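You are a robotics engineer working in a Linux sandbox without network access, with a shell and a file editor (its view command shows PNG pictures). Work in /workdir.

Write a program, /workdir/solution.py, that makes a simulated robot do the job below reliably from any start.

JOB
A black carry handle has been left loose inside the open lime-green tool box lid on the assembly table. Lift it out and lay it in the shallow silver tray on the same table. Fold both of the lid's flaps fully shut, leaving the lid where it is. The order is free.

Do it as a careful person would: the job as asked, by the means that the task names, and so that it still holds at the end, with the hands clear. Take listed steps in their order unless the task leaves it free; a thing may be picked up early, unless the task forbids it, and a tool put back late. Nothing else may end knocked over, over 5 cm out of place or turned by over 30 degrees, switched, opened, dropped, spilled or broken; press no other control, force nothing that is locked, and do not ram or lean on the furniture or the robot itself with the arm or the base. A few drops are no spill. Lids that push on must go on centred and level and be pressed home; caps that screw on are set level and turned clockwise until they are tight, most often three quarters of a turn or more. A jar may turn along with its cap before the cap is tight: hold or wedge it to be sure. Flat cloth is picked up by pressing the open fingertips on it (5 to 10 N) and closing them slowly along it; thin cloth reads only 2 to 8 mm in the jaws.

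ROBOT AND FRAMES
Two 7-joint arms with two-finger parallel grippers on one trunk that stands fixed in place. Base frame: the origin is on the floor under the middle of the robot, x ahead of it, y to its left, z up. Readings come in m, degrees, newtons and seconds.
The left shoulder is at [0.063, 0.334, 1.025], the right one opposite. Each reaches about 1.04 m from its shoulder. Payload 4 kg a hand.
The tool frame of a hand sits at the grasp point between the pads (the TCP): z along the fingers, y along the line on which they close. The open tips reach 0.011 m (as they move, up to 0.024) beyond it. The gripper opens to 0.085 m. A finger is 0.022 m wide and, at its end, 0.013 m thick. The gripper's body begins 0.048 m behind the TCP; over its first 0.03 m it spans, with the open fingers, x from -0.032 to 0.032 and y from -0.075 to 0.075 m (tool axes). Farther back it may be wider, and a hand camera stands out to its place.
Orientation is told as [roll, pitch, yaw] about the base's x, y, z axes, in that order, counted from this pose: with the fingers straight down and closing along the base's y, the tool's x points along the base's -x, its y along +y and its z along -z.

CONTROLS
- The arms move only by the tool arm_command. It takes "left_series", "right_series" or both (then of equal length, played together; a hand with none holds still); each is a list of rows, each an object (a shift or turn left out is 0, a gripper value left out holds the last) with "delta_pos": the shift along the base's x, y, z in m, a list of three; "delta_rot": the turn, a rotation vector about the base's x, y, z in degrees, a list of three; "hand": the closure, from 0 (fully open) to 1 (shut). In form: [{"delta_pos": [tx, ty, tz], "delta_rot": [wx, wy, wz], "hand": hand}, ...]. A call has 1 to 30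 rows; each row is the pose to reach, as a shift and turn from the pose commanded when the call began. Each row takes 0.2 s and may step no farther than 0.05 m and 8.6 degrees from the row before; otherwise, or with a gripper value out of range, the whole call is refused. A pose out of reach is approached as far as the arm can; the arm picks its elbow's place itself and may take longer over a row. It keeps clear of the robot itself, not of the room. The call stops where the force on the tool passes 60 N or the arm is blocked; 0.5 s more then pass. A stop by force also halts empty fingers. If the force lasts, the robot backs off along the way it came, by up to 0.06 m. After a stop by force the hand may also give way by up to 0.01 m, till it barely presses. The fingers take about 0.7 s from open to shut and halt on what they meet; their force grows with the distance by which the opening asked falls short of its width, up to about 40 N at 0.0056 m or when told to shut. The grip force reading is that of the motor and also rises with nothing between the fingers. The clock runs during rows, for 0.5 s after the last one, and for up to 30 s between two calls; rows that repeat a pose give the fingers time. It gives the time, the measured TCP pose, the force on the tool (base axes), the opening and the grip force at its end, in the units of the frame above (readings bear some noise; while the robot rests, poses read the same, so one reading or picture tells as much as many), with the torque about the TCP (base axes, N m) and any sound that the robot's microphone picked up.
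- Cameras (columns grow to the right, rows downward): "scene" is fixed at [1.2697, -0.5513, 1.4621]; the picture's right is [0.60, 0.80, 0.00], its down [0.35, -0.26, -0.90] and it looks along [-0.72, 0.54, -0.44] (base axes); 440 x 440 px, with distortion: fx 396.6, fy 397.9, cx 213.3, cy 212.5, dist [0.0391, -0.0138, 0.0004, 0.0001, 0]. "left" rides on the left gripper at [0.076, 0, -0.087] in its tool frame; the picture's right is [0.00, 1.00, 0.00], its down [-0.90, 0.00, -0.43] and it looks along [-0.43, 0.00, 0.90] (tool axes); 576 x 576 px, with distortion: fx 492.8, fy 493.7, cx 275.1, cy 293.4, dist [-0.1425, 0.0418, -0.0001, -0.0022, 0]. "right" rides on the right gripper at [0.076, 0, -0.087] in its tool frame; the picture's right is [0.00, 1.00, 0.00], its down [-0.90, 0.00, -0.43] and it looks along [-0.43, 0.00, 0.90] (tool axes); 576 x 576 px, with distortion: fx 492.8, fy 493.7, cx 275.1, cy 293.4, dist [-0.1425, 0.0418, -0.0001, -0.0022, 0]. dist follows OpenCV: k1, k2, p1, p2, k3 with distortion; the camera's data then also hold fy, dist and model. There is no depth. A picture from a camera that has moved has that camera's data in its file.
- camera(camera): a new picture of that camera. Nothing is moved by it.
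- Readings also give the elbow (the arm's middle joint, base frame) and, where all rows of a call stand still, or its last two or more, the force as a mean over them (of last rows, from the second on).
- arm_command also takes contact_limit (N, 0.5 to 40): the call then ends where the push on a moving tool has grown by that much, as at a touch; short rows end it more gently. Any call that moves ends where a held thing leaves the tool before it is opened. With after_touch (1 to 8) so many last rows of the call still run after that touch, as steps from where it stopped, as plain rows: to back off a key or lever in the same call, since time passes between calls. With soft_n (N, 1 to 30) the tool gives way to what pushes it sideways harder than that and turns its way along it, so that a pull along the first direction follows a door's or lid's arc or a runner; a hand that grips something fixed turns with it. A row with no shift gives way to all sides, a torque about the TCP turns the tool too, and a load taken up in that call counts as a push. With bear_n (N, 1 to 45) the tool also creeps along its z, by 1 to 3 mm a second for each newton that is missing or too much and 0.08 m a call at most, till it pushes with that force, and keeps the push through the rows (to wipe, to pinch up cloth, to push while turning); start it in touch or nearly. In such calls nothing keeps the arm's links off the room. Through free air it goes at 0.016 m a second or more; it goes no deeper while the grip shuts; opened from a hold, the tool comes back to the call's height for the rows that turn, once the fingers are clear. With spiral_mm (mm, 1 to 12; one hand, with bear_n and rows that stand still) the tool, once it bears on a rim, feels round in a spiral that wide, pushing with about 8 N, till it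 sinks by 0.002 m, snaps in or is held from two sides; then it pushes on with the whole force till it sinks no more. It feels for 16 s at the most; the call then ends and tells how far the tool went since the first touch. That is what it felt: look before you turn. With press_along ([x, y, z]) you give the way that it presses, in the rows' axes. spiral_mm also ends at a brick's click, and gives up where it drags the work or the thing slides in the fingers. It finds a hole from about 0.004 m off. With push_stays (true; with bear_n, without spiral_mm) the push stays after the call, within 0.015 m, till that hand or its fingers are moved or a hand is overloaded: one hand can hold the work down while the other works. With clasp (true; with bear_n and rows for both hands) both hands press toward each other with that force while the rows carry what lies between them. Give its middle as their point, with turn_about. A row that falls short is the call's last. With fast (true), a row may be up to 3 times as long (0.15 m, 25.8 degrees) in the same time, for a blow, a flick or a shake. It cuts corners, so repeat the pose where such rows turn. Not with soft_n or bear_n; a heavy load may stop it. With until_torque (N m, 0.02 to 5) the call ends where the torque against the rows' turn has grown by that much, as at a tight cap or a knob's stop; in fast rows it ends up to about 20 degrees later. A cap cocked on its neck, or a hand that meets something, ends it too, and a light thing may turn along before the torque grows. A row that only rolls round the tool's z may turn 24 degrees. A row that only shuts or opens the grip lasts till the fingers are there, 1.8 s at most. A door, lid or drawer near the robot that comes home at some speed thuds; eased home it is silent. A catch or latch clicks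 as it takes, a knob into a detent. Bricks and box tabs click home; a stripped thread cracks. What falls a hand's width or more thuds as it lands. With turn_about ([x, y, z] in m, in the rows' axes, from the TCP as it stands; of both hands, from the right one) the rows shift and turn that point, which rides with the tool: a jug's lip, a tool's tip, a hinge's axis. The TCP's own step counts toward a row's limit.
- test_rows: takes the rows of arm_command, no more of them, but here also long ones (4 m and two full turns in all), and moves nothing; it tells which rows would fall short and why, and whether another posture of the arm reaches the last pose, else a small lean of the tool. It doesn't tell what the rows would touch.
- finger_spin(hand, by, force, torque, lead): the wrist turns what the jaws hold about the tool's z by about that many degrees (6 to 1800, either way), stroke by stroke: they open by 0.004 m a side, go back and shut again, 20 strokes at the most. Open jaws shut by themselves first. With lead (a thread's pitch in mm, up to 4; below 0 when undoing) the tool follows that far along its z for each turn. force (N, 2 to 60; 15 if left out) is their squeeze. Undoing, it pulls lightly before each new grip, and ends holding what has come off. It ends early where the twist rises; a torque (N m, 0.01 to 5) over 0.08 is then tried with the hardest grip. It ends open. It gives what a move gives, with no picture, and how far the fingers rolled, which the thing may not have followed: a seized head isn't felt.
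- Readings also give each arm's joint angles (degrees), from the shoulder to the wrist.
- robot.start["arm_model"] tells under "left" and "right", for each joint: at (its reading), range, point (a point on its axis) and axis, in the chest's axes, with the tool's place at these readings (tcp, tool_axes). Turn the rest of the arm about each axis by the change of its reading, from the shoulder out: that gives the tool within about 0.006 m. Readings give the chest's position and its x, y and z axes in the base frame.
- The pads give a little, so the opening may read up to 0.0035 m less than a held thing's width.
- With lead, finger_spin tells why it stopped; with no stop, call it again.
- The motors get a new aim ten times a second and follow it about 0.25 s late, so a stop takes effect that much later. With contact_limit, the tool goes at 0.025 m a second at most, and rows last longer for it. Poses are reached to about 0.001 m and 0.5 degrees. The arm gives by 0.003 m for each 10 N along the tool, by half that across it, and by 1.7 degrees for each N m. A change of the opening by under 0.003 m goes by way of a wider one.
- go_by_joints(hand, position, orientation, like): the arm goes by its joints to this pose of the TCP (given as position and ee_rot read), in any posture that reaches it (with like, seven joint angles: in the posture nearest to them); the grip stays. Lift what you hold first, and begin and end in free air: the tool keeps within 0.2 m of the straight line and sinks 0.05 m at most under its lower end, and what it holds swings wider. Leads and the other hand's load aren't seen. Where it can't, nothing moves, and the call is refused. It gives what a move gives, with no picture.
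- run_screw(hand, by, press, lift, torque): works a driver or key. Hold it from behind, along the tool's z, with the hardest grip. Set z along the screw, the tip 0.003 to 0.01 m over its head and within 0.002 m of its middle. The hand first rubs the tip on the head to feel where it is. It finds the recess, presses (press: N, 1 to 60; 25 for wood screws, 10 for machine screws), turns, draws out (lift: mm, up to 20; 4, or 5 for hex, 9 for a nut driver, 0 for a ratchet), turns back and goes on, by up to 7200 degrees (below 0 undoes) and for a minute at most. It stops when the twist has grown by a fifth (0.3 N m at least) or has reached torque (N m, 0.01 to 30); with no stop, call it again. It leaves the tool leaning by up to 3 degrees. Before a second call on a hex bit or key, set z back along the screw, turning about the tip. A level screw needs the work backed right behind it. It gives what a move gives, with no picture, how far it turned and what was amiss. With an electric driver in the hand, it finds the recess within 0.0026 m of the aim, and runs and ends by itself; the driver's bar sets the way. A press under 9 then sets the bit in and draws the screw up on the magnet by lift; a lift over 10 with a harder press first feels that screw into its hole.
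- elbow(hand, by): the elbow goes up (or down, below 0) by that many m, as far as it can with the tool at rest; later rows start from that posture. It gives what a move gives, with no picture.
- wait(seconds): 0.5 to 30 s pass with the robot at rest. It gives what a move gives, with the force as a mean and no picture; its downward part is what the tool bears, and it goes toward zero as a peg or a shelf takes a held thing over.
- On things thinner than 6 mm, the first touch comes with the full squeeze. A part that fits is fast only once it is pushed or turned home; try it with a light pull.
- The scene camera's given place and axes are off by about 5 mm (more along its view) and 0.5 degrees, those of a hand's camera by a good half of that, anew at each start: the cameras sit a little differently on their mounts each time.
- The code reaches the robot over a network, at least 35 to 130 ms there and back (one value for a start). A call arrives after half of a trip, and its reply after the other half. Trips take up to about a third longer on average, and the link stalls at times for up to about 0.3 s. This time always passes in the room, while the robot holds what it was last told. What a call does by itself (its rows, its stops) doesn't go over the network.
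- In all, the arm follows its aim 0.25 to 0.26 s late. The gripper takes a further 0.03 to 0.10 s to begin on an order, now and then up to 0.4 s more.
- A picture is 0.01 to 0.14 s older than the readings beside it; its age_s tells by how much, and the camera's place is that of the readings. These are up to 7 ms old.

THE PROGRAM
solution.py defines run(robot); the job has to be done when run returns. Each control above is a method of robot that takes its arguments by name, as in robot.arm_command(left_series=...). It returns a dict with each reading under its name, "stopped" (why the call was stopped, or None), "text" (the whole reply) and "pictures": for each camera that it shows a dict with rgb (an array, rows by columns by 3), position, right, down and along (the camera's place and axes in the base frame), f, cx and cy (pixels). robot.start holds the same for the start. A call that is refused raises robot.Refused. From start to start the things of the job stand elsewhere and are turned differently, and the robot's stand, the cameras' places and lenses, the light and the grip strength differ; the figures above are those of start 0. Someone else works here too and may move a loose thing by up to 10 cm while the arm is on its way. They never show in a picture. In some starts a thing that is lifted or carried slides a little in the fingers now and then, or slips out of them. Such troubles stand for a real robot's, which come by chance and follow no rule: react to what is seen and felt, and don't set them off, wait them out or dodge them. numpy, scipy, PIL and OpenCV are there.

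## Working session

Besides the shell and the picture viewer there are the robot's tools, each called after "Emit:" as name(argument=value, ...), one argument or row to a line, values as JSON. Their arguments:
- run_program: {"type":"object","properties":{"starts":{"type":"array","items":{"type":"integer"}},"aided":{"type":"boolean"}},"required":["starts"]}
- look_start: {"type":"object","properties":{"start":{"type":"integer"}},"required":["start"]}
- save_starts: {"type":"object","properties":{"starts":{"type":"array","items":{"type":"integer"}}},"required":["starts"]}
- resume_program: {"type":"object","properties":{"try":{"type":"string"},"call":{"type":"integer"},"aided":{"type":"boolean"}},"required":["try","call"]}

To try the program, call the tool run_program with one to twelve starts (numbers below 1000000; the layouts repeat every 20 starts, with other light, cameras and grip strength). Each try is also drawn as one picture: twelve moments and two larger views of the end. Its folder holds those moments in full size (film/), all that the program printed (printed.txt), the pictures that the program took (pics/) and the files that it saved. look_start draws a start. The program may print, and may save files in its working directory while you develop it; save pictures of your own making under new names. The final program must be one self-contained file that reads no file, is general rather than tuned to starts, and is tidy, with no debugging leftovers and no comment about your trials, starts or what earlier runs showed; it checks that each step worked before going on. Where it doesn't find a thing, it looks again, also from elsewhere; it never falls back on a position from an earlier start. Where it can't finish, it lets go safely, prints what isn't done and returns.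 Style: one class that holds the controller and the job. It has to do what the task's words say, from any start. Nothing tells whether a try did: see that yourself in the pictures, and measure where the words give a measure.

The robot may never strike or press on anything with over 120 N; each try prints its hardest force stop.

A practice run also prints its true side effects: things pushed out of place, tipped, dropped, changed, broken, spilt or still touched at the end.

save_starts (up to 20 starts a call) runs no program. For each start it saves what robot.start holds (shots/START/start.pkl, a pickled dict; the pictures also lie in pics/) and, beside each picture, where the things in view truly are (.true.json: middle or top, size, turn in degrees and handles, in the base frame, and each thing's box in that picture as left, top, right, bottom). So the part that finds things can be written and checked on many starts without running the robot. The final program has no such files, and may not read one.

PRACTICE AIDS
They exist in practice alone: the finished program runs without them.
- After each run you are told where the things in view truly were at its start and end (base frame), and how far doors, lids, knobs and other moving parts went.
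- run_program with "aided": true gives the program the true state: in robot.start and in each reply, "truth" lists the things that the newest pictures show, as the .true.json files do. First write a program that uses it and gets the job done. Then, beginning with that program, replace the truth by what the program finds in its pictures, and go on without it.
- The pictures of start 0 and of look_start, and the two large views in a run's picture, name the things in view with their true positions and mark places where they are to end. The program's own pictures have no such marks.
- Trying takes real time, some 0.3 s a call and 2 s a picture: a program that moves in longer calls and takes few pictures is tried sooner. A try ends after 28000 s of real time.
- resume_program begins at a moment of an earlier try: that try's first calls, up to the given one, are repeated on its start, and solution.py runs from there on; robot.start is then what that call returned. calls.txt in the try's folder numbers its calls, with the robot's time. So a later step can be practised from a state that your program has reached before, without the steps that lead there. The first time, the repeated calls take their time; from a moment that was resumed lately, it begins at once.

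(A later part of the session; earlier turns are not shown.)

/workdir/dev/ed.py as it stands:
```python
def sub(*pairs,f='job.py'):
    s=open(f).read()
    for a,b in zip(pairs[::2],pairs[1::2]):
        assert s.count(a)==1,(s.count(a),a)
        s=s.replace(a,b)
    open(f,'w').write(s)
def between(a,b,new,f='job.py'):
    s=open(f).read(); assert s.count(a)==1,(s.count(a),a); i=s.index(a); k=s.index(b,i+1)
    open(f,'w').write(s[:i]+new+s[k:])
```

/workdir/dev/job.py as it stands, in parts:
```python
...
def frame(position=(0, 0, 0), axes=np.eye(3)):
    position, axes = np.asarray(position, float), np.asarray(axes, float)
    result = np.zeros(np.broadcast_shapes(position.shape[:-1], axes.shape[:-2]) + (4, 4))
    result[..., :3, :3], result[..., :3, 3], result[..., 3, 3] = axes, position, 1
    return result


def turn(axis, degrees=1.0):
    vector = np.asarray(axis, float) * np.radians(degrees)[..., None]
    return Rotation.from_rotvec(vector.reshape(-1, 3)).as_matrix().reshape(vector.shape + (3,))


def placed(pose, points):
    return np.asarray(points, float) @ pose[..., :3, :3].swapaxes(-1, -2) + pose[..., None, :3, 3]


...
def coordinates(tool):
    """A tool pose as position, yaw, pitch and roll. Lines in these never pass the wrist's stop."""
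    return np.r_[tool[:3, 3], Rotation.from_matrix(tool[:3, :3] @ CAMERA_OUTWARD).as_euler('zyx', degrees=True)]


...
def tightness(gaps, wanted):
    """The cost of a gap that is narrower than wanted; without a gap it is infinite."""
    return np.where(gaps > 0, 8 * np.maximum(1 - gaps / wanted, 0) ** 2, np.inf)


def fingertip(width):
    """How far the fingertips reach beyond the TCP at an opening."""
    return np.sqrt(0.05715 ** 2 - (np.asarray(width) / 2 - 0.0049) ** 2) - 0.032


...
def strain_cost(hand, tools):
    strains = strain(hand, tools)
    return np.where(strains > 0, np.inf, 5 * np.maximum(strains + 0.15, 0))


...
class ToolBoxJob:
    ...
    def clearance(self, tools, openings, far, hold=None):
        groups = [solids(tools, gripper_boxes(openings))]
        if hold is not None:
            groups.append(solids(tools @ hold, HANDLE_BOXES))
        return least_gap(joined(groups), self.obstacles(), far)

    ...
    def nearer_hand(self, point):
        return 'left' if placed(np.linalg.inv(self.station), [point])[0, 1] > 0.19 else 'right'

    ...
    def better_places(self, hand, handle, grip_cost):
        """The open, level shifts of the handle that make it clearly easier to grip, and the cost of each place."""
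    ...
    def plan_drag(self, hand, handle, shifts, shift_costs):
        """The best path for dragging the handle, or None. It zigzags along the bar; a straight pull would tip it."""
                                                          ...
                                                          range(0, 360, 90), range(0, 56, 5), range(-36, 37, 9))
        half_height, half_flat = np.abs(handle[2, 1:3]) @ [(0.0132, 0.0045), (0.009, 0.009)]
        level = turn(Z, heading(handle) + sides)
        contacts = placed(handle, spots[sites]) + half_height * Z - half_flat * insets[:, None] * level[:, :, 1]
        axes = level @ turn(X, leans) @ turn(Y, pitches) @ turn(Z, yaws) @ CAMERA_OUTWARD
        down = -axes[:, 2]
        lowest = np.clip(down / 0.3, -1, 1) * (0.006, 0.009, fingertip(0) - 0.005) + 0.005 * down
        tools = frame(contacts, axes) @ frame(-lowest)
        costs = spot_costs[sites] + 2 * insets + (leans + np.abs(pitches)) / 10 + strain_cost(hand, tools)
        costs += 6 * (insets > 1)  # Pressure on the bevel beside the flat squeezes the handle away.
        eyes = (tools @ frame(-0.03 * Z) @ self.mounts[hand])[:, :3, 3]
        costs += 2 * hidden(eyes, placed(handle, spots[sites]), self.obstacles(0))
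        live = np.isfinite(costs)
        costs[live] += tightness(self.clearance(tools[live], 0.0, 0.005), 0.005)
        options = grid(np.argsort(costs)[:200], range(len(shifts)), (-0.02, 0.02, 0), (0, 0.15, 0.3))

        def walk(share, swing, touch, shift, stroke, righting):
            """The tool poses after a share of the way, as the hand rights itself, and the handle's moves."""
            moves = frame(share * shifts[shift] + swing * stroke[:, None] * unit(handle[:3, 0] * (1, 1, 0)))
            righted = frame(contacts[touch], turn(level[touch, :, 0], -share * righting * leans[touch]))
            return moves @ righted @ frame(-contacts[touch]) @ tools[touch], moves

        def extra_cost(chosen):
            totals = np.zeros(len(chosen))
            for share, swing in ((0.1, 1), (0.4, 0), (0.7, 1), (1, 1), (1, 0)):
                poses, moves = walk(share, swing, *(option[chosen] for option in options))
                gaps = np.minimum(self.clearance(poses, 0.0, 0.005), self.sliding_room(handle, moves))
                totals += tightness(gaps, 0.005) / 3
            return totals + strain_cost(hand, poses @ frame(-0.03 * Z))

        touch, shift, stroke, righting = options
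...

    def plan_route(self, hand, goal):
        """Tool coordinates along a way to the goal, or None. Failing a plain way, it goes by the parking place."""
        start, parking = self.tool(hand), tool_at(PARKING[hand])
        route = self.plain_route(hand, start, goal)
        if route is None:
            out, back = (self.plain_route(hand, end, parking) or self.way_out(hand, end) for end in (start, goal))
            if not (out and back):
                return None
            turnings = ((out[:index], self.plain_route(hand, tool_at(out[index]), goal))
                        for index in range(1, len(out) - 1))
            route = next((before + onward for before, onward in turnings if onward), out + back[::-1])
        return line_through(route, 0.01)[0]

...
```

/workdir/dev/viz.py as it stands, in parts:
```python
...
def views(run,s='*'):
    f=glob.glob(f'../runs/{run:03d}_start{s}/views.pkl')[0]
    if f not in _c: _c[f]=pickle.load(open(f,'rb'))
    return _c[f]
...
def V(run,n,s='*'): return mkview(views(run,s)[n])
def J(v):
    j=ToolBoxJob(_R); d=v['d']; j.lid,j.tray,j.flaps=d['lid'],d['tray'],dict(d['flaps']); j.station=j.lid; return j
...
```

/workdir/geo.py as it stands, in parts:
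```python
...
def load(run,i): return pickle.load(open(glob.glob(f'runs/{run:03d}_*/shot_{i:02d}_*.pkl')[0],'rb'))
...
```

Emit:
run_program(
  starts=[190,191,193,195,196,197],
  aided=true,
)

```text
start 190: the program ran to its end; ended at 727 s after 193 calls; force stops 0; side effects: none; picture: runs/072_start190/film.png
truly, at the start (base frame, m): carry handle middle [0.652, -0.255, 0.97], turned -90.0 degrees; left flap of lid number one middle [0.715, -0.205, 1.03], turned to 91.0 degrees (shut 0.0, open 98.0); right flap of lid number one middle [0.715, -0.453, 1.03], turned to 88.0 degrees (shut 0.0, open 98.0); left closing rod middle [0.548, -0.168, 0.981], turned to -0.0 degrees (shut 0.0, open 80.0); right closing rod middle [0.548, -0.493, 0.981], turned to -0.0 degrees (shut 0.0, open 80.0); right press ram middle [0.678, 0.164, 0.948], slid to 0.0 (shut 0.0, open 0.05); tool box lid number one middle [0.714, -0.329, 0.967], turned -90.0 degrees
truly, at the end (base frame, m): carry handle middle [0.744, 0.491, 0.868], turned 53.0 degrees; weighing tray top [0.745, 0.493, 0.854], turned -40.0 degrees; left flap of lid number one middle [0.715, -0.25, 0.986], turned to -0.0 degrees (shut 0.0, open 98.0); right flap of lid number one middle [0.715, -0.409, 0.986], turned to -0.0 degrees (shut 0.0, open 98.0); weighing tray middle [0.745, 0.493, 0.858], turned -40.0 degrees; left press ram middle [0.695, 0.63, 0.95], slid to 0.0 (shut 0.0, open 0.05); right press ram middle [0.678, 0.164, 0.948], slid to 0.0 (shut 0.0, open 0.05); left closing rod middle [0.548, -0.168, 0.981], turned to -0.0 degrees (shut 0.0, open 80.0); right closing rod middle [0.548, -0.493, 0.981], turned to -0.0 degrees (shut 0.0, open 80.0); tool box lid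 number one middle [0.714, -0.329, 0.967], turned -90.0 degrees
truly, parts that move: left flap of lid number one turns from 0 (shut) to 98 (open) degrees: 91 at the start, -0 to 91 on the way, -0 at the end; right flap of lid number one turns from 0 (shut) to 98 (open) degrees: 88 at the start, -0 to 88 on the way, -0 at the end; left closing rod turns from 0 (shut) to 80 (open) degrees: -0 at the start, -0 to -0 on the way, -0 at the end; right closing rod turns from 0 (shut) to 80 (open) degrees: -0 at the start, -0 to -0 on the way, -0 at the end; right press ram slides from 0 (shut) to 50 (open) mm: 0 at the start, 0 to 0 on the way, 0 at the end; left press ram slides from 0 (shut) to 50 (open) mm: 0 at the start, 0 to 0 on the way, 0 at the end

start 191: the program ran to its end; ended at 716 s after 214 calls; force stops 0; side effects: none; picture: runs/072_start191/film.png
truly, at the start (base frame, m): carry handle middle [0.69, -0.155, 0.97], turned -90.0 degrees; left flap of lid number one middle [0.753, -0.105, 1.03], turned to 91.0 degrees (shut 0.0, open 98.0); right flap of lid number one middle [0.753, -0.353, 1.03], turned to 88.0 degrees (shut 0.0, open 98.0); left closing rod middle [0.598, -0.068, 0.981], turned to -0.0 degrees (shut 0.0, open 80.0); right closing rod middle [0.598, -0.393, 0.981], turned to -0.0 degrees (shut 0.0, open 80.0)
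truly, at the end (base frame, m): carry handle middle [0.736, 0.585, 0.868], turned 85.0 degrees; weighing tray top [0.735, 0.584, 0.854], turned 175.0 degrees; left flap of lid number one middle [0.753, -0.15, 0.986], turned to -0.0 degrees (shut 0.0, open 98.0); right flap of lid number one middle [0.753, -0.309, 0.986], turned to -0.0 degrees (shut 0.0, open 98.0); weighing tray middle [0.735, 0.584, 0.858], turned 175.0 degrees; left press ram middle [0.745, 0.73, 0.95], slid to 0.0 (shut 0.0, open 0.05); right press ram middle [0.728, 0.264, 0.948], slid to 0.0 (shut 0.0, open 0.05); right closing rod middle [0.598, -0.393, 0.981], turned to -0.0 degrees (shut 0.0, open 80.0); left closing rod middle [0.598, -0.068, 0.981], turned to 0.5 degrees (shut 0.0, open 80.0); tool box lid number one middle [0.752, -0.229, 0.967], turned -90.0 degrees
truly, parts that move: left flap of lid number one turns from 0 (shut) to 98 (open) degrees: 91 at the start, -0 to 91 on the way, -0 at the end; right flap of lid number one turns from 0 (shut) to 98 (open) degrees: 88 at the start, -0 to 88 on the way, -0 at the end; left closing rod turns from 0 (shut) to 80 (open) degrees: -0 at the start, -0 to 0.8 on the way, 0.5 at the end; right closing rod turns from 0 (shut) to 80 (open) degrees: -0 at the start, -0 to -0 on the way, -0 at the end; left press ram slides from 0 (shut) to 50 (open) mm: 0 at the start, 0 to 0 on the way, 0 at the end; right press ram slides from 0 (shut) to 50 (open) mm: 0 at the start, 0 to 0 on the way, 0 at the end

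start 193: the program ran to its end; ended at 618 s after 177 calls; force stops 0; side effects: none; picture: runs/072_start193/film.png
truly, at the start (base frame, m): carry handle middle [0.69, -0.255, 0.97], turned -90.0 degrees; weighing tray top [0.559, 0.51, 0.854], turned 141.0 degrees; left flap of lid number one middle [0.753, -0.205, 1.03], turned to 91.0 degrees (shut 0.0, open 98.0); right flap of lid number one middle [0.753, -0.453, 1.03], turned to 88.0 degrees (shut 0.0, open 98.0); left closing rod middle [0.598, -0.168, 0.981], turned to -0.0 degrees (shut 0.0, open 80.0); right closing rod middle [0.598, -0.493, 0.981], turned to -0.0 degrees (shut 0.0, open 80.0)
truly, at the end (base frame, m): carry handle middle [0.561, 0.508, 0.868], turned 51.0 degrees; weighing tray top [0.559, 0.51, 0.854], turned 141.0 degrees; left flap of lid number one middle [0.753, -0.251, 0.986], turned to -0.0 degrees (shut 0.0, open 98.0); right flap of lid number one middle [0.753, -0.41, 0.986], turned to -0.0 degrees (shut 0.0, open 98.0); weighing tray middle [0.559, 0.51, 0.858], turned 141.0 degrees; left press ram middle [0.745, 0.63, 0.95], slid to 0.0 (shut 0.0, open 0.05); left closing rod middle [0.598, -0.168, 0.981], turned to -0.0 degrees (shut 0.0, open 80.0); right press ram middle [0.728, 0.164, 0.948], slid to 0.0 (shut 0.0, open 0.05); right closing rod middle [0.598, -0.493, 0.981], turned to -0.0 degrees (shut 0.0, open 80.0); tool box lid number one middle [0.752, -0.329, 0.967], turned -90.0 degrees
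truly, parts that move: left flap of lid number one turns from 0 (shut) to 98 (open) degrees: 91 at the start, -0 to 91.4 on the way, -0 at the end; right flap of lid number one turns from 0 (shut) to 98 (open) degrees: 88 at the start, -0 to 88 on the way, -0 at the end; left closing rod turns from 0 (shut) to 80 (open) degrees: -0 at the start, -0 to -0 on the way, -0 at the end; right closing rod turns from 0 (shut) to 80 (open) degrees: -0 at the start, -0 to -0 on the way, -0 at the end; left press ram slides from 0 (shut) to 50 (open) mm: 0 at the start, 0 to 0 on the way, 0 at the end; right press ram slides from 0 (shut) to 50 (open) mm: 0 at the start, 0 to 0 on the way, 0 at the end

start 195: the program ran to its end; ended at 639 s after 183 calls; force stops 0; side effects: none; picture: runs/072_start195/film.png
truly, at the start (base frame, m): carry handle middle [0.627, -0.205, 0.97], turned -90.0 degrees; left flap of lid number one middle [0.692, -0.155, 1.03], turned to 91.1 degrees (shut 0.0, open 98.0); right flap of lid number one middle [0.692, -0.403, 1.03], turned to 88.0 degrees (shut 0.0, open 98.0); left closing rod middle [0.548, -0.117, 0.981], turned to -0.0 degrees (shut 0.0, open 80.0); right closing rod middle [0.548, -0.443, 0.981], turned to -0.0 degrees (shut 0.0, open 80.0); tool box lid number one middle [0.691, -0.279, 0.967], turned -90.0 degrees; right press ram middle [0.678, 0.214, 0.948], slid to 0.0 (shut 0.0, open 0.05)
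truly, at the end (base frame, m): carry handle middle [0.648, 0.497, 0.868], turned 19.0 degrees; weighing tray top [0.649, 0.496, 0.854], turned -73.0 degrees; left flap of lid number one middle [0.692, -0.2, 0.986], turned to -0.0 degrees (shut 0.0, open 98.0); right flap of lid number one middle [0.692, -0.359, 0.986], turned to -0.0 degrees (shut 0.0, open 98.0); weighing tray middle [0.649, 0.496, 0.858], turned -73.0 degrees; left press ram middle [0.695, 0.68, 0.95], slid to 0.0 (shut 0.0, open 0.05); right press ram middle [0.678, 0.214, 0.948], slid to 0.0 (shut 0.0, open 0.05); right closing rod middle [0.548, -0.443, 0.981], turned to -0.0 degrees (shut 0.0, open 80.0); left closing rod middle [0.548, -0.117, 0.981], turned to 0.1 degrees (shut 0.0, open 80.0); tool box lid number one middle [0.691, -0.279, 0.967], turned -90.0 degrees
truly, parts that move: left flap of lid number one turns from 0 (shut) to 98 (open) degrees: 91.1 at the start, -0 to 91.1 on the way, -0 at the end; right flap of lid number one turns from 0 (shut) to 98 (open) degrees: 88 at the start, -0 to 88 on the way, -0 at the end; left closing rod turns from 0 (shut) to 80 (open) degrees: -0 at the start, -0 to 0.1 on the way, 0.1 at the end; right closing rod turns from 0 (shut) to 80 (open) degrees: -0 at the start, -0 to -0 on the way, -0 at the end; right press ram slides from 0 (shut) to 50 (open) mm: 0 at the start, 0 to 0 on the way, 0 at the end; left press ram slides from 0 (shut) to 50 (open) mm: 0 at the start, 0 to 0 on the way, 0 at the end

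start 196: the program ran to its end; ended at 751 s after 206 calls; force stops 0; side effects: none; picture: runs/072_start196/film.png
truly, at the start (base frame, m): carry handle middle [0.64, -0.255, 0.97], turned -90.0 degrees; left flap of lid number one middle [0.703, -0.205, 1.03], turned to 91.0 degrees (shut 0.0, open 98.0); right flap of lid number one middle [0.703, -0.453, 1.03], turned to 88.0 degrees (shut 0.0, open 98.0); left closing rod middle [0.548, -0.168, 0.981], turned to -0.0 degrees (shut 0.0, open 80.0); right press ram middle [0.678, 0.164, 0.948], slid to 0.0 (shut 0.0, open 0.05); right closing rod middle [0.548, -0.493, 0.981], turned to -0.0 degrees (shut 0.0, open 80.0)
truly, at the end (base frame, m): carry handle middle [0.67, 0.56, 0.868], turned 82.0 degrees; weighing tray top [0.67, 0.557, 0.854], turned 172.0 degrees; left flap of lid number one middle [0.703, -0.251, 0.986], turned to -0.0 degrees (shut 0.0, open 98.0); right flap of lid number one middle [0.703, -0.41, 0.986], turned to -0.0 degrees (shut 0.0, open 98.0); weighing tray middle [0.67, 0.557, 0.858], turned 172.0 degrees; left press ram middle [0.695, 0.63, 0.95], slid to 0.0 (shut 0.0, open 0.05); right press ram middle [0.678, 0.164, 0.948], slid to 0.0 (shut 0.0, open 0.05); left closing rod middle [0.548, -0.168, 0.981], turned to -0.0 degrees (shut 0.0, open 80.0); right closing rod middle [0.548, -0.493, 0.981], turned to -0.0 degrees (shut 0.0, open 80.0); tool box lid number one middle [0.702, -0.329, 0.967], turned -90.0 degrees
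truly, parts that move: left flap of lid number one turns from 0 (shut) to 98 (open) degrees: 91 at the start, -0 to 96.1 on the way, -0 at the end; right flap of lid number one turns from 0 (shut) to 98 (open) degrees: 88 at the start, -0 to 88 on the way, -0 at the end; left closing rod turns from 0 (shut) to 80 (open) degrees: -0 at the start, -0 to -0 on the way, -0 at the end; right press ram slides from 0 (shut) to 50 (open) mm: 0 at the start, 0 to 0 on the way, 0 at the end; right closing rod turns from 0 (shut) to 80 (open) degrees: -0 at the start, -0 to -0 on the way, -0 at the end; left press ram slides from 0 (shut) to 50 (open) mm: 0 at the start, 0 to 0 on the way, 0 at the end

start 197: the program ran to its end; ended at 611 s after 176 calls; force stops 0; side effects: none; picture: runs/072_start197/film.png
truly, at the start (base frame, m): carry handle middle [0.64, -0.205, 0.97], turned -90.0 degrees; weighing tray top [0.74, 0.417, 0.854], turned 0.0 degrees; left flap of lid number one middle [0.703, -0.155, 1.03], turned to 91.0 degrees (shut 0.0, open 98.0); right flap of lid number one middle [0.703, -0.403, 1.03], turned to 88.0 degrees (shut 0.0, open 98.0); right closing rod middle [0.548, -0.443, 0.981], turned to -0.0 degrees (shut 0.0, open 80.0); left closing rod middle [0.548, -0.118, 0.981], turned to -0.0 degrees (shut 0.0, open 80.0); right press ram middle [0.678, 0.214, 0.948], slid to 0.0 (shut 0.0, open 0.05); tool box lid number one middle [0.702, -0.279, 0.967], turned -90.0 degrees
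truly, at the end (base frame, m): carry handle middle [0.742, 0.421, 0.868], turned -86.0 degrees; weighing tray top [0.74, 0.417, 0.854], turned 0.0 degrees; left flap of lid number one middle [0.704, -0.202, 0.986], turned to -0.0 degrees (shut 0.0, open 98.0); right flap of lid number one middle [0.704, -0.361, 0.986], turned to -0.0 degrees (shut 0.0, open 98.0); weighing tray middle [0.74, 0.417, 0.858], turned 0.0 degrees; left press ram middle [0.695, 0.68, 0.95], slid to 0.0 (shut 0.0, open 0.05); right press ram middle [0.678, 0.214, 0.948], slid to 0.0 (shut 0.0, open 0.05); right closing rod middle [0.548, -0.443, 0.981], turned to -0.0 degrees (shut 0.0, open 80.0); left closing rod middle [0.548, -0.118, 0.981], turned to -0.0 degrees (shut 0.0, open 80.0); tool box lid number one middle [0.702, -0.28, 0.967], turned -90.0 degrees
truly, parts that move: left flap of lid number one turns from 0 (shut) to 98 (open) degrees: 91 at the start, -0 to 91 on the way, -0 at the end; right flap of lid number one turns from 0 (shut) to 98 (open) degrees: 88 at the start, -0 to 88 on the way, -0 at the end; right closing rod turns from 0 (shut) to 80 (open) degrees: -0 at the start, -0 to -0 on the way, -0 at the end; left closing rod turns from 0 (shut) to 80 (open) degrees: -0 at the start, -0 to -0 on the way, -0 at the end; right press ram slides from 0 (shut) to 50 (open) mm: 0 at the start, 0 to 0 on the way, 0 at the end; left press ram slides from 0 (shut) to 50 (open) mm: 0 at the start, 0 to 0 on the way, 0 at the end
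```

```bash
cd /workdir; ./tk 072
```

```text
190 
   TUCKED (-0.165,0.450,0.86 r-90 y2 q.70) flap flap (-0.165,0.449,0.86 r-90 y3 q.74) doubt drag#102 (-0.165,0.450,0.86 r-90 y2 q.77) full drag#125 (-0.162,0.340,0.86 r-90 y-2 q.62) 
   TUCKED (-0.157,0.447,0.86 r90 y169 q.75) CUT drag#157 (-0.164,0.450,0.86 r90 y138 q.62) pick (0.031,0.821,0.87 r90 y143 q.66) OK 
191 
   TUCKED (-0.163,0.453,0.86 r90 y178 q.73) flap flap (-0.163,0.452,0.86 r90 y178 q.76) full drag#112 (-0.093,0.366,0.86 r90 y171 q.70) pick (-0.159,0.330,0.86 r-90 y0 q.69) 
   TUCKED (-0.152,0.447,0.86 r90 y169 q.75) doubt drag#179 (-0.143,0.381,0.86 r90 y164 q.67) pick (-0.013,0.815,0.87 r-90 y-6 q.66) OK 
193 
   TUCKED (-0.156,0.451,0.86 r-90 y-1 q.79) flap flap (-0.157,0.450,0.86 r-90 y-1 q.76) full drag#109 (-0.158,0.343,0.86 r-90 y-3 q.68) 
   TUCKED (-0.152,0.446,0.86 r90 y173 q.79) full drag#144 (-0.168,0.337,0.86 r-90 y-8 q.66) pick (-0.191,0.838,0.87 r90 y141 q.67) OK 
195 
   TUCKED (-0.156,0.451,0.86 r90 y-179 q.76) flap flap (-0.156,0.451,0.86 r-90 y1 q.77) full drag#109 (-0.145,0.343,0.86 r-90 y-4 q.65) 
   TUCKED (-0.135,0.450,0.86 r90 y170 q.76) full drag#148 (-0.149,0.376,0.86 r90 y171 q.68) pick (-0.042,0.778,0.87 r90 y109 q.66) OK 
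196 
   TUCKED (-0.156,0.452,0.86 r90 y179 q.69) flap flap (-0.156,0.451,0.86 r-90 y-1 q.69) full drag#120 (-0.158,0.341,0.87 r-99 y-4 q.63) 
   TUCKED (-0.147,0.450,0.86 r90 y165 q.59) full drag#160 (-0.167,0.382,0.86 r90 y164 q.57) doubt nopick#175 (-0.167,0.382,0.86 r90 y164 q.63) pick (-0.031,0.889,0.87 r90 y172 q.64) OK 
197 
   TUCKED (-0.164,0.454,0.86 r90 y179 q.74) flap flap (-0.164,0.454,0.86 r-90 y-1 q.73) full drag#107 (-0.165,0.381,0.86 r-90 y-4 q.72) pick (-0.160,0.327,0.86 r-90 y1 q.72) 
   TUCKED (-0.150,0.444,0.86 r90 y163 q.74) pick (0.039,0.700,0.87 r90 y4 q.66) OK 
```

```bash
cd /workdir; for s in 191 195; do grep -v "spot_handle\|set_opening\|track_tray\|find_lid\|find_tray\|better_pl\|shift_clear\|flap_is\|deliver" runs/072_start$s/log.txt | sed 's/, /,/g; s/TRUE.*//; s/the force on the tool  \[\]/F/' | cut -c1-165 | sed -n '/DROP/,$p' | grep -v "T\[-0.03.,-*0.0[45].,1.01"; echo; done; python3 - <<'E'
import pickle
for s in (191,195):
    vs=pickle.load(open(f'/workdir/runs/072_start{s}/views.pkl','rb'))
    print(s,[(i,v['truth'].get('left closing rod',{}).get('now')) for i,v in enumerate(vs) if i>14])
E
```

```text
DROP tucked
#56 v14 find_handle -> P[-0.1625,0.4527,0.8632,90.2,0.0,177.9] q=0.73 
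#56 v14 plan_transfer -> None  [15s]
   #68 t=209.9 right stop=None ['heard: thud'] T[-0.005,0.029,1.014,0,-12,33] F=[0.7,-0.2,-0.1]
   #84 t=251.2 right stop=None ['heard: thud'] T[-0.006,-0.03,1.015,0,-12,-33] F=[0.0,-0.3,-0.8]
#96 v21 find_handle -> P[-0.163,0.4521,0.8632,90.2,0.1,177.8] q=0.76 
#96 v21 plan_transfer -> None  [14s]
  dragplan left c=50.1 n=29 T[-0.163,0.447,0.898,-91,-2,55] T[-0.143,0.444,0.898,-91,-2,55] T[-0.166,0.38,0.899,-91,-2,47]
  dragplan right c=47.4 n=45 T[-0.163,0.447,0.898,-91,-2,55] T[-0.141,0.445,0.898,-91,-2,55] T[-0.088,0.37,0.899,-91,-2,47]
way_out 5
#102 v22 confirm_handle -> P[-0.1605,0.4527,0.8629,90.2,0.3,178.1] q=0.74 
   #104 t=347.8 right stop=F T[-0.164,0.447,0.898,-91,-2,55] F=[-0.1,-0.1,0.1]
  dragged True from T[-0.163,0.447,0.898,-91,-2,55] to T[-0.089,0.37,0.9,-91,-2,47] F=[1.4,1.6,4.9]
#112 v22 drag -> True  [10s]
   #113 t=392.4 right stop=F T[-0.092,0.352,0.919,-92,-1,47] F=[0.4,0.5,-2.5]
#113 v22 travel(right,T[-0.283,-0.069,1.27,0,-30,0]) -> False  [1s]
   #116 t=399.4 right stop=F T[-0.092,0.352,0.921,-92,0,48] F=[0.3,2.6,-2.8]
#116 v23 travel(right,T[-0.283,-0.069,1.27,0,-30,0]) -> False  [1s]
   #119 t=410.1 right stop=F T[-0.093,0.354,0.932,-92,-1,47] F=[1.2,0.9,-0.5]
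#119 v24 travel(right,T[-0.283,-0.069,1.27,0,-30,0]) -> False  [1s]
#121 v25 fit_any_way_up -> (P[-0.0928,0.3661,0.8635,90.1,-0.2,171.7],0.401)  [2s]
   #122 t=416.2 right stop=F T[-0.092,0.355,0.934,-92,0,47] F=[0.2,0.7,-0.7]
#122 v25 travel(right,T[-0.283,-0.069,1.27,0,-30,0]) -> False  [1s]
   #126 t=427.1 right stop=None ['right hand out of reach,approached as far as the arm can: row 3 (row 3: the arm would meet the other arm; short by 0.014 m and 3.0 
   #127 t=428.1 right stop=None ['right hand out of reach,approached as far as the arm can: row 1 (row 1: the arm would meet the other arm; short by 0.001 m and 4.0 
   #128 t=429.1 right stop=None ['right hand out of reach,approached as far as the arm can: row 1 (row 1: the arm would meet the other arm; short by 0.001 m and 4.0 
#128 v26 travel(right,T[-0.283,-0.069,1.27,0,-30,0]) -> False  [1s]
   #129 t=430.3 left stop=None ['left hand out of reach,approached as far as the arm can: row 1 (row 1: the arm would meet the other arm; short by 0.01 m and 1.0 deg
#131 v26 take_posture -> None  [0s]
   #132 t=438.8 left stop=None ['left hand out of reach,approached as far as the arm can: row 14 (row 14: the arm would meet the other arm; short by 0.017 m and 1.0 
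#132 v26 travel(left,T[-0.147,0.284,1.048,0,-32,24]) -> False  [0s]
#132 v26 look_at(left,[0.659,0.136,0.864],0.280,[-0.078,-0.544,0.0]) -> None  [2s]
#136 v26 take_posture -> None  [0s]
#140 v28 find_handle -> P[-0.0927,0.3658,0.8635,90.2,-0.1,171.3] q=0.70 
#140 v28 plan_transfer -> {hand=left grasp=T[-0.092,0.372,0.885,-8,-2,16] opening=0.030 width=0.021 grip_cost=9.072 place=T[-0.16,0.338,0.886,0,0,11] to_tray=False c
#144 v29 confirm_handle -> P[-0.0933,0.3664,0.8635,90.3,0.2,170.8] q=0.69 
#147 v30 confirm_handle -> P[-0.0937,0.3677,0.8635,90.3,0.4,170.2] q=0.63 
#148 v30 pick -> True  [1s]
   #152 t=491.1 left stop=F T[-0.159,0.337,0.892,0,0,11] F=[-0.1,-0.6,0.1]
#162 v33 find_handle -> P[-0.1586,0.3299,0.8633,-90.3,-0.0,-0.1] q=0.69 
TUCK push True to y=0.441 of 0.444
DROP tucked
#175 v35 find_handle -> P[-0.1519,0.4468,0.8635,90.2,0.1,168.7] q=0.75 
#175 v35 plan_transfer -> None  [12s]
  dragplan left c=48.8 n=45 T[-0.079,0.413,0.902,-8,-26,47] T[-0.097,0.415,0.902,-8,-26,47] T[-0.016,0.328,0.903,-10,-24,31]
  dragplan right c=48.8 n=45 T[-0.079,0.413,0.902,-8,-26,47] T[-0.097,0.415,0.902,-8,-26,47] T[-0.016,0.328,0.903,-10,-24,31]
#179 v36 confirm_handle -> None q=0.00 
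#179 v36 drag -> True  [0s]
#190 v39 find_handle -> P[-0.1427,0.3805,0.8634,90.2,0.2,164.0] q=0.67 
#190 v39 plan_transfer -> {hand=left grasp=T[-0.142,0.383,0.888,-14,-8,27] opening=0.033 width=0.024 grip_cost=15.348 place=T[-0.014,0.818,0.893,-5,-2,23] to_tray=Tr
#193 v40 confirm_handle -> P[-0.1428,0.3809,0.8636,90.3,0.3,163.5] q=0.74 
#196 v41 confirm_handle -> P[-0.1437,0.381,0.864,90.3,0.5,163.7] q=0.57 
#197 v41 pick -> True  [1s]
   #205 t=697.8 left stop=F T[-0.012,0.818,0.897,-5,-2,23] F=[-0.8,-0.3,0.7]
#214 v44 find_handle -> P[-0.0134,0.8154,0.8675,-90.1,0.0,-5.5] q=0.66 
RESULT OK tucks left 0
end t=715.7 calls=214 undone=[] cpu=283

DROP tucked
#55 v14 find_handle -> P[-0.1558,0.4513,0.8635,90.1,0.0,-179.1] q=0.76 
#55 v14 plan_transfer -> None  [17s]
   #67 t=201.7 right stop=None ['heard: thud'] T[-0.005,0.029,1.014,0,-12,33] F=[-0.6,0.5,-1.4]
#95 v21 find_handle -> P[-0.1558,0.451,0.8635,-90.1,0.0,1.0] q=0.77 
#95 v21 plan_transfer -> None  [17s]
  dragplan left c=42.0 n=45 T[-0.156,0.448,0.901,1,1,55] T[-0.176,0.445,0.901,1,1,55] T[-0.154,0.345,0.903,1,1,38]
  dragplan right c=41.6 n=45 T[-0.156,0.448,0.901,1,1,55] T[-0.176,0.445,0.901,1,1,55] T[-0.154,0.345,0.903,1,1,38]
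#99 v22 confirm_handle -> P[-0.1578,0.4501,0.8634,-90.2,0.1,2.6] q=0.67 
   #101 t=320.9 right stop=F T[-0.155,0.448,0.897,0,1,55] F=[0.3,-0.3,0.6]
  dragged True from T[-0.156,0.448,0.897,1,1,55] to T[-0.154,0.344,0.9,1,1,38] F=[-3.0,-0.5,6.7]
#109 v22 drag -> True  [1s]
#117 v25 find_handle -> P[-0.1448,0.343,0.8634,-90.3,-0.1,-3.9] q=0.65 
TUCK push True to y=0.444 of 0.444
DROP tucked
#133 v27 find_handle -> P[-0.135,0.4503,0.8635,90.1,0.0,170.4] q=0.76 
#133 v27 plan_transfer -> None  [15s]
  dragplan left c=51.5 n=31 T[-0.072,0.435,0.898,-96,-8,55] T[-0.052,0.429,0.898,-96,-8,54] T[-0.082,0.372,0.901,-98,-6,38]
  dragplan right c=51.3 n=31 T[-0.071,0.437,0.898,-96,-8,55] T[-0.092,0.438,0.898,-96,-8,54] T[-0.083,0.371,0.9,-97,-7,46]
way_out 4
#140 v28 confirm_handle -> P[-0.1343,0.4501,0.8631,90.2,0.1,171.1] q=0.80 
   #142 t=493.3 right stop=F T[-0.071,0.437,0.898,-95,-8,55] F=[0.6,0.2,1.2]
  dragged True from T[-0.071,0.437,0.898,-96,-8,55] to T[-0.086,0.372,0.9,-97,-7,46] F=[-3.2,1.1,6.5]
#148 v28 drag -> True  [8s]
   #149 t=525.5 right stop=F T[-0.09,0.356,0.931,-97,-6,47] F=[1.0,1.0,0.3]
#149 v28 travel(right,T[-0.221,-0.02,1.27,0,-30,0]) -> False  [1s]
#158 v31 find_handle -> P[-0.1489,0.3764,0.8635,90.3,0.1,170.8] q=0.68 
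#158 v31 plan_transfer -> {hand=left grasp=T[-0.145,0.379,0.888,-9,5,21] opening=0.031 width=0.022 grip_cost=10.933 place=T[-0.034,0.776,0.893,-71,-12,12] to_tray=Tr
#162 v32 confirm_handle -> P[-0.149,0.3751,0.8639,90.5,0.2,170.7] q=0.80 
#165 v33 confirm_handle -> P[-0.1494,0.3749,0.8639,90.5,0.3,171.7] q=0.74 
#166 v33 pick -> True  [1s]
   #174 t=619.1 left stop=F T[-0.035,0.777,0.896,-70,-12,12] F=[-0.2,-0.5,1.7]
#183 v36 find_handle -> P[-0.0417,0.7778,0.8675,90.1,0.0,108.6] q=0.66 
RESULT OK tucks left 0
end t=638.5 calls=183 undone=[] cpu=268

191 [(15, -0.0), (16, -0.0), (17, -0.0), (18, -0.0), (19, -0.0), (20, -0.0), (21, -0.0), (22, 0.1), (23, 0.8), (24, 0.6), (25, 0.5), (26, 0.5), (27, 0.5), (28, 0.5), (29, 0.5), (30, 0.5), (31, 0.5), (32, 0.5), (33, 0.5), (34, 0.5), (35, 0.5), (36, 0.5), (37, 0.5), (38, 0.5), (39, 0.5), (40, 0.5), (41, 0.5), (42, 0.5), (43, 0.5)]
195 [(15, -0.0), (16, -0.0), (17, -0.0), (18, -0.0), (19, -0.0), (20, -0.0), (21, -0.0), (22, -0.0), (23, -0.0), (24, -0.0), (25, -0.0), (26, -0.0), (27, -0.0), (28, 0.1), (29, 0.1), (30, 0.1), (31, 0.1), (32, 0.1), (33, 0.1), (34, 0.1), (35, 0.1)]
```

```bash
cd /workdir/dev; cat > e70.py <<'E'
from ed import *
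sub('''        costs[live] += tightness(self.clearance(tools[live], 0.0, 0.005), 0.005)
        options =''','''        costs[live] += tightness(self.clearance(tools[live], 0.0, 0.005), 0.005)
        live = np.isfinite(costs)
        costs[live] += self.retreat_cost(hand, tools[live])
        options =''')
sub('''            return totals + strain_cost(hand, poses @ frame(-0.03 * Z))
''','''            return totals + self.retreat_cost(hand, poses)
''')
sub('''        costs = spot_costs[sites] + 2 * insets + (leans + np.abs(pitches)) / 10 + strain_cost(hand, tools)
''','''        costs = spot_costs[sites] + 2 * insets + (leans + np.abs(pitches)) / 10 + strain_cost(hand, tools)
''')
sub('''    def plan_route(self, hand, goal):
''','''    def retreat_cost(self, hand, tools):
        """How hard it is for the shut hand to back out of poses along its fingers."""
        near, far = (tools @ frame(-distance * Z) for distance in (0.03, 0.08))
        hemmed_in = self.clearance(far, 0.0, 0.005) < 0.004
        return tightness(self.clearance(near, 0.0, 0.008), 0.008) + 8 * hemmed_in + strain_cost(hand, near)

    def plan_route(self, hand, goal):
''')
E
python3 e70.py; awk 'length>120 {print FILENAME": "FNR}' job.py
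cat > t72.py <<'E'
from viz import *
import job as M, time, sys
cases=[(190,(-0.1786,0.4678,0.8636),90,28.1,0),(191,(-0.163,0.4521,0.8635),90,178,0),(193,(-0.135,0.4503,0.8635),90,170,0),(193,(-0.172,0.438,0.8635),-90,14,0),(193,(-0.1395,0.45,0.8635),90,13,0),(191,(-0.163,0.475,0.8635),90,6,0),(191,(-0.093,0.456,0.8635),90,-8,0),(191,(-0.088,0.46,0.8635),-90,138,0),
(191,(-0.0529,0.1044,0.9703),0,1.3,90),(191,(-0.0749,0.1039,0.9703),0,-1.5,90),(191,(-0.07,0.1048,0.9703),0,-2.1,90),(191,(-0.06,0.045,0.9703),0,2,90)]
for s,p,roll,yaw,fl in cases[int(sys.argv[1])::2]:
    v=V(71,-1,s); j=J(v); j.flaps={1:fl+.0,-1:fl+.0}
    h=j.station@M.frame(p,M.turn(M.Z,yaw)@M.turn(M.X,roll)); t=time.time()
    sh,c=j.better_places(j.nearer_hand(h[:3,3]),h,np.inf); out=[]
    for hand in ('left','right'):
        plan=j.plan_drag(hand,h,sh,c) if len(sh) else None
        if plan is None: out.append(None); continue
        path=plan['path']; T=path[0]; down=-T[2,:3]
        low=np.clip(down/0.3,-1,1)*(0.006,0.009,M.fingertip(0)-0.005)+0.005*down
        loc=M.placed(np.linalg.inv(h)@T,[low])[0]
        out.append((round(plan['cost']),loc.round(4).tolist(),M.coordinates(T)[3:].round().astype(int).tolist(),(np.linalg.inv(j.station)@path[-1])[:2,3].round(3).tolist()))
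    print(p,roll,yaw,len(sh),str(out).replace(', ',','),'%.0fs'%(time.time()-t),flush=True)
E
(OMP_NUM_THREADS=1 python3 t72.py 0 > f1.txt 2>&1 &); OMP_NUM_THREADS=1 python3 t72.py 1; sleep 12; cat f1.txt; grep "find_handle\|TUCK" ../runs/072_start191/log.txt | head -5 | sed 's/TRUE.*//'
```

```text
(-0.163, 0.4521, 0.8635) 90 178 5 [(59,[-0.0,0.0132,0.0079],[-91,-2,55],[-0.165,0.384]),(57,[-0.0,0.0132,0.0079],[-91,-2,55],[-0.088,0.373])] 20s
(-0.172, 0.438, 0.8635) -90 14 4 [(89,[0.081,-0.0132,-0.014],[-81,-16,53],[-0.081,0.401]),(71,[0.0,-0.0132,0.008],[8,3,55],[-0.157,0.374])] 16s
(-0.163, 0.475, 0.8635) 90 6 6 [(70,[0.0,0.0132,0.0176],[-87,-4,55],[-0.154,0.381]),(54,[-0.035,0.0132,0.0176],[4,14,54],[-0.183,0.341])] 15s
(-0.088, 0.46, 0.8635) -90 138 13 [(105,[-0.065,-0.0132,0.0093],[-27,-33,47],[-0.095,0.355]),(105,[-0.065,-0.0132,0.0093],[-27,-33,47],[-0.095,0.355])] 19s
(-0.0749, 0.1039, 0.9703) 0 -1.5 8 [(29,[-0.065,-0.0081,0.021],[-92,-36,19],[-0.145,0.061]),(20,[-0.0,-0.0041,0.021],[-91,0,20],[-0.076,0.061])] 6s
(-0.06, 0.045, 0.9703) 0 2 4 [(20,[0.0,-0.0054,0.021],[3,-36,-8],[-0.091,0.037]),(16,[-0.0,0.0054,0.021],[2,-9,0],[-0.084,0.05])] 5s
(-0.1786, 0.4678, 0.8636) 90 28.1 3 [None,(87,[-0.065,0.0132,0.0176],[17,23,52],[-0.193,0.356])] 17s
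(-0.135, 0.4503, 0.8635) 90 170 9 [(58,[-0.081,0.0132,-0.016],[-7,-25,47],[-0.073,0.349]),(55,[-0.081,0.0132,-0.014],[-7,-17,49],[-0.071,0.351])] 18s
(-0.1395, 0.45, 0.8635) 90 13 10 [(72,[0.0,0.0132,0.0161],[-81,-9,47],[-0.126,0.393]),(47,[-0.035,0.0132,0.0093],[8,20,53],[-0.206,0.37])] 18s
(-0.093, 0.456, 0.8635) 90 -8 15 [(48,[-0.065,0.0132,0.0161],[-5,2,55],[-0.169,0.376]),(48,[-0.065,0.0132,0.0161],[-5,2,55],[-0.169,0.376])] 14s
(-0.0529, 0.1044, 0.9703) 0 1.3 9 [(44,[-0.065,-0.0081,0.021],[-88,-36,16],[-0.122,0.072]),(27,[-0.0,-0.0081,0.021],[-89,-9,15],[-0.078,0.069])] 5s
(-0.07, 0.1048, 0.9703) 0 -2.1 9 [(31,[-0.065,-0.0081,0.021],[-92,-37,19],[-0.141,0.062]),(20,[0.0,-0.0081,0.021],[-92,-1,15],[-0.072,0.059])] 5s
#21 v7 find_handle -> P[-0.0622, 0.0749, 0.97, 0.0, 0.0, -0.2] q=0.82 
#42 v12 find_handle -> P[-0.1593, 0.3281, 0.8711, 0.0, -0.0, -0.3] q=0.63 
TUCK push True to y=0.446 of 0.447
#56 v14 find_handle -> P[-0.1625, 0.4527, 0.8632, 90.2, 0.0, 177.9] q=0.73 
#96 v21 find_handle -> P[-0.163, 0.4521, 0.8632, 90.2, 0.1, 177.8] q=0.76 
```

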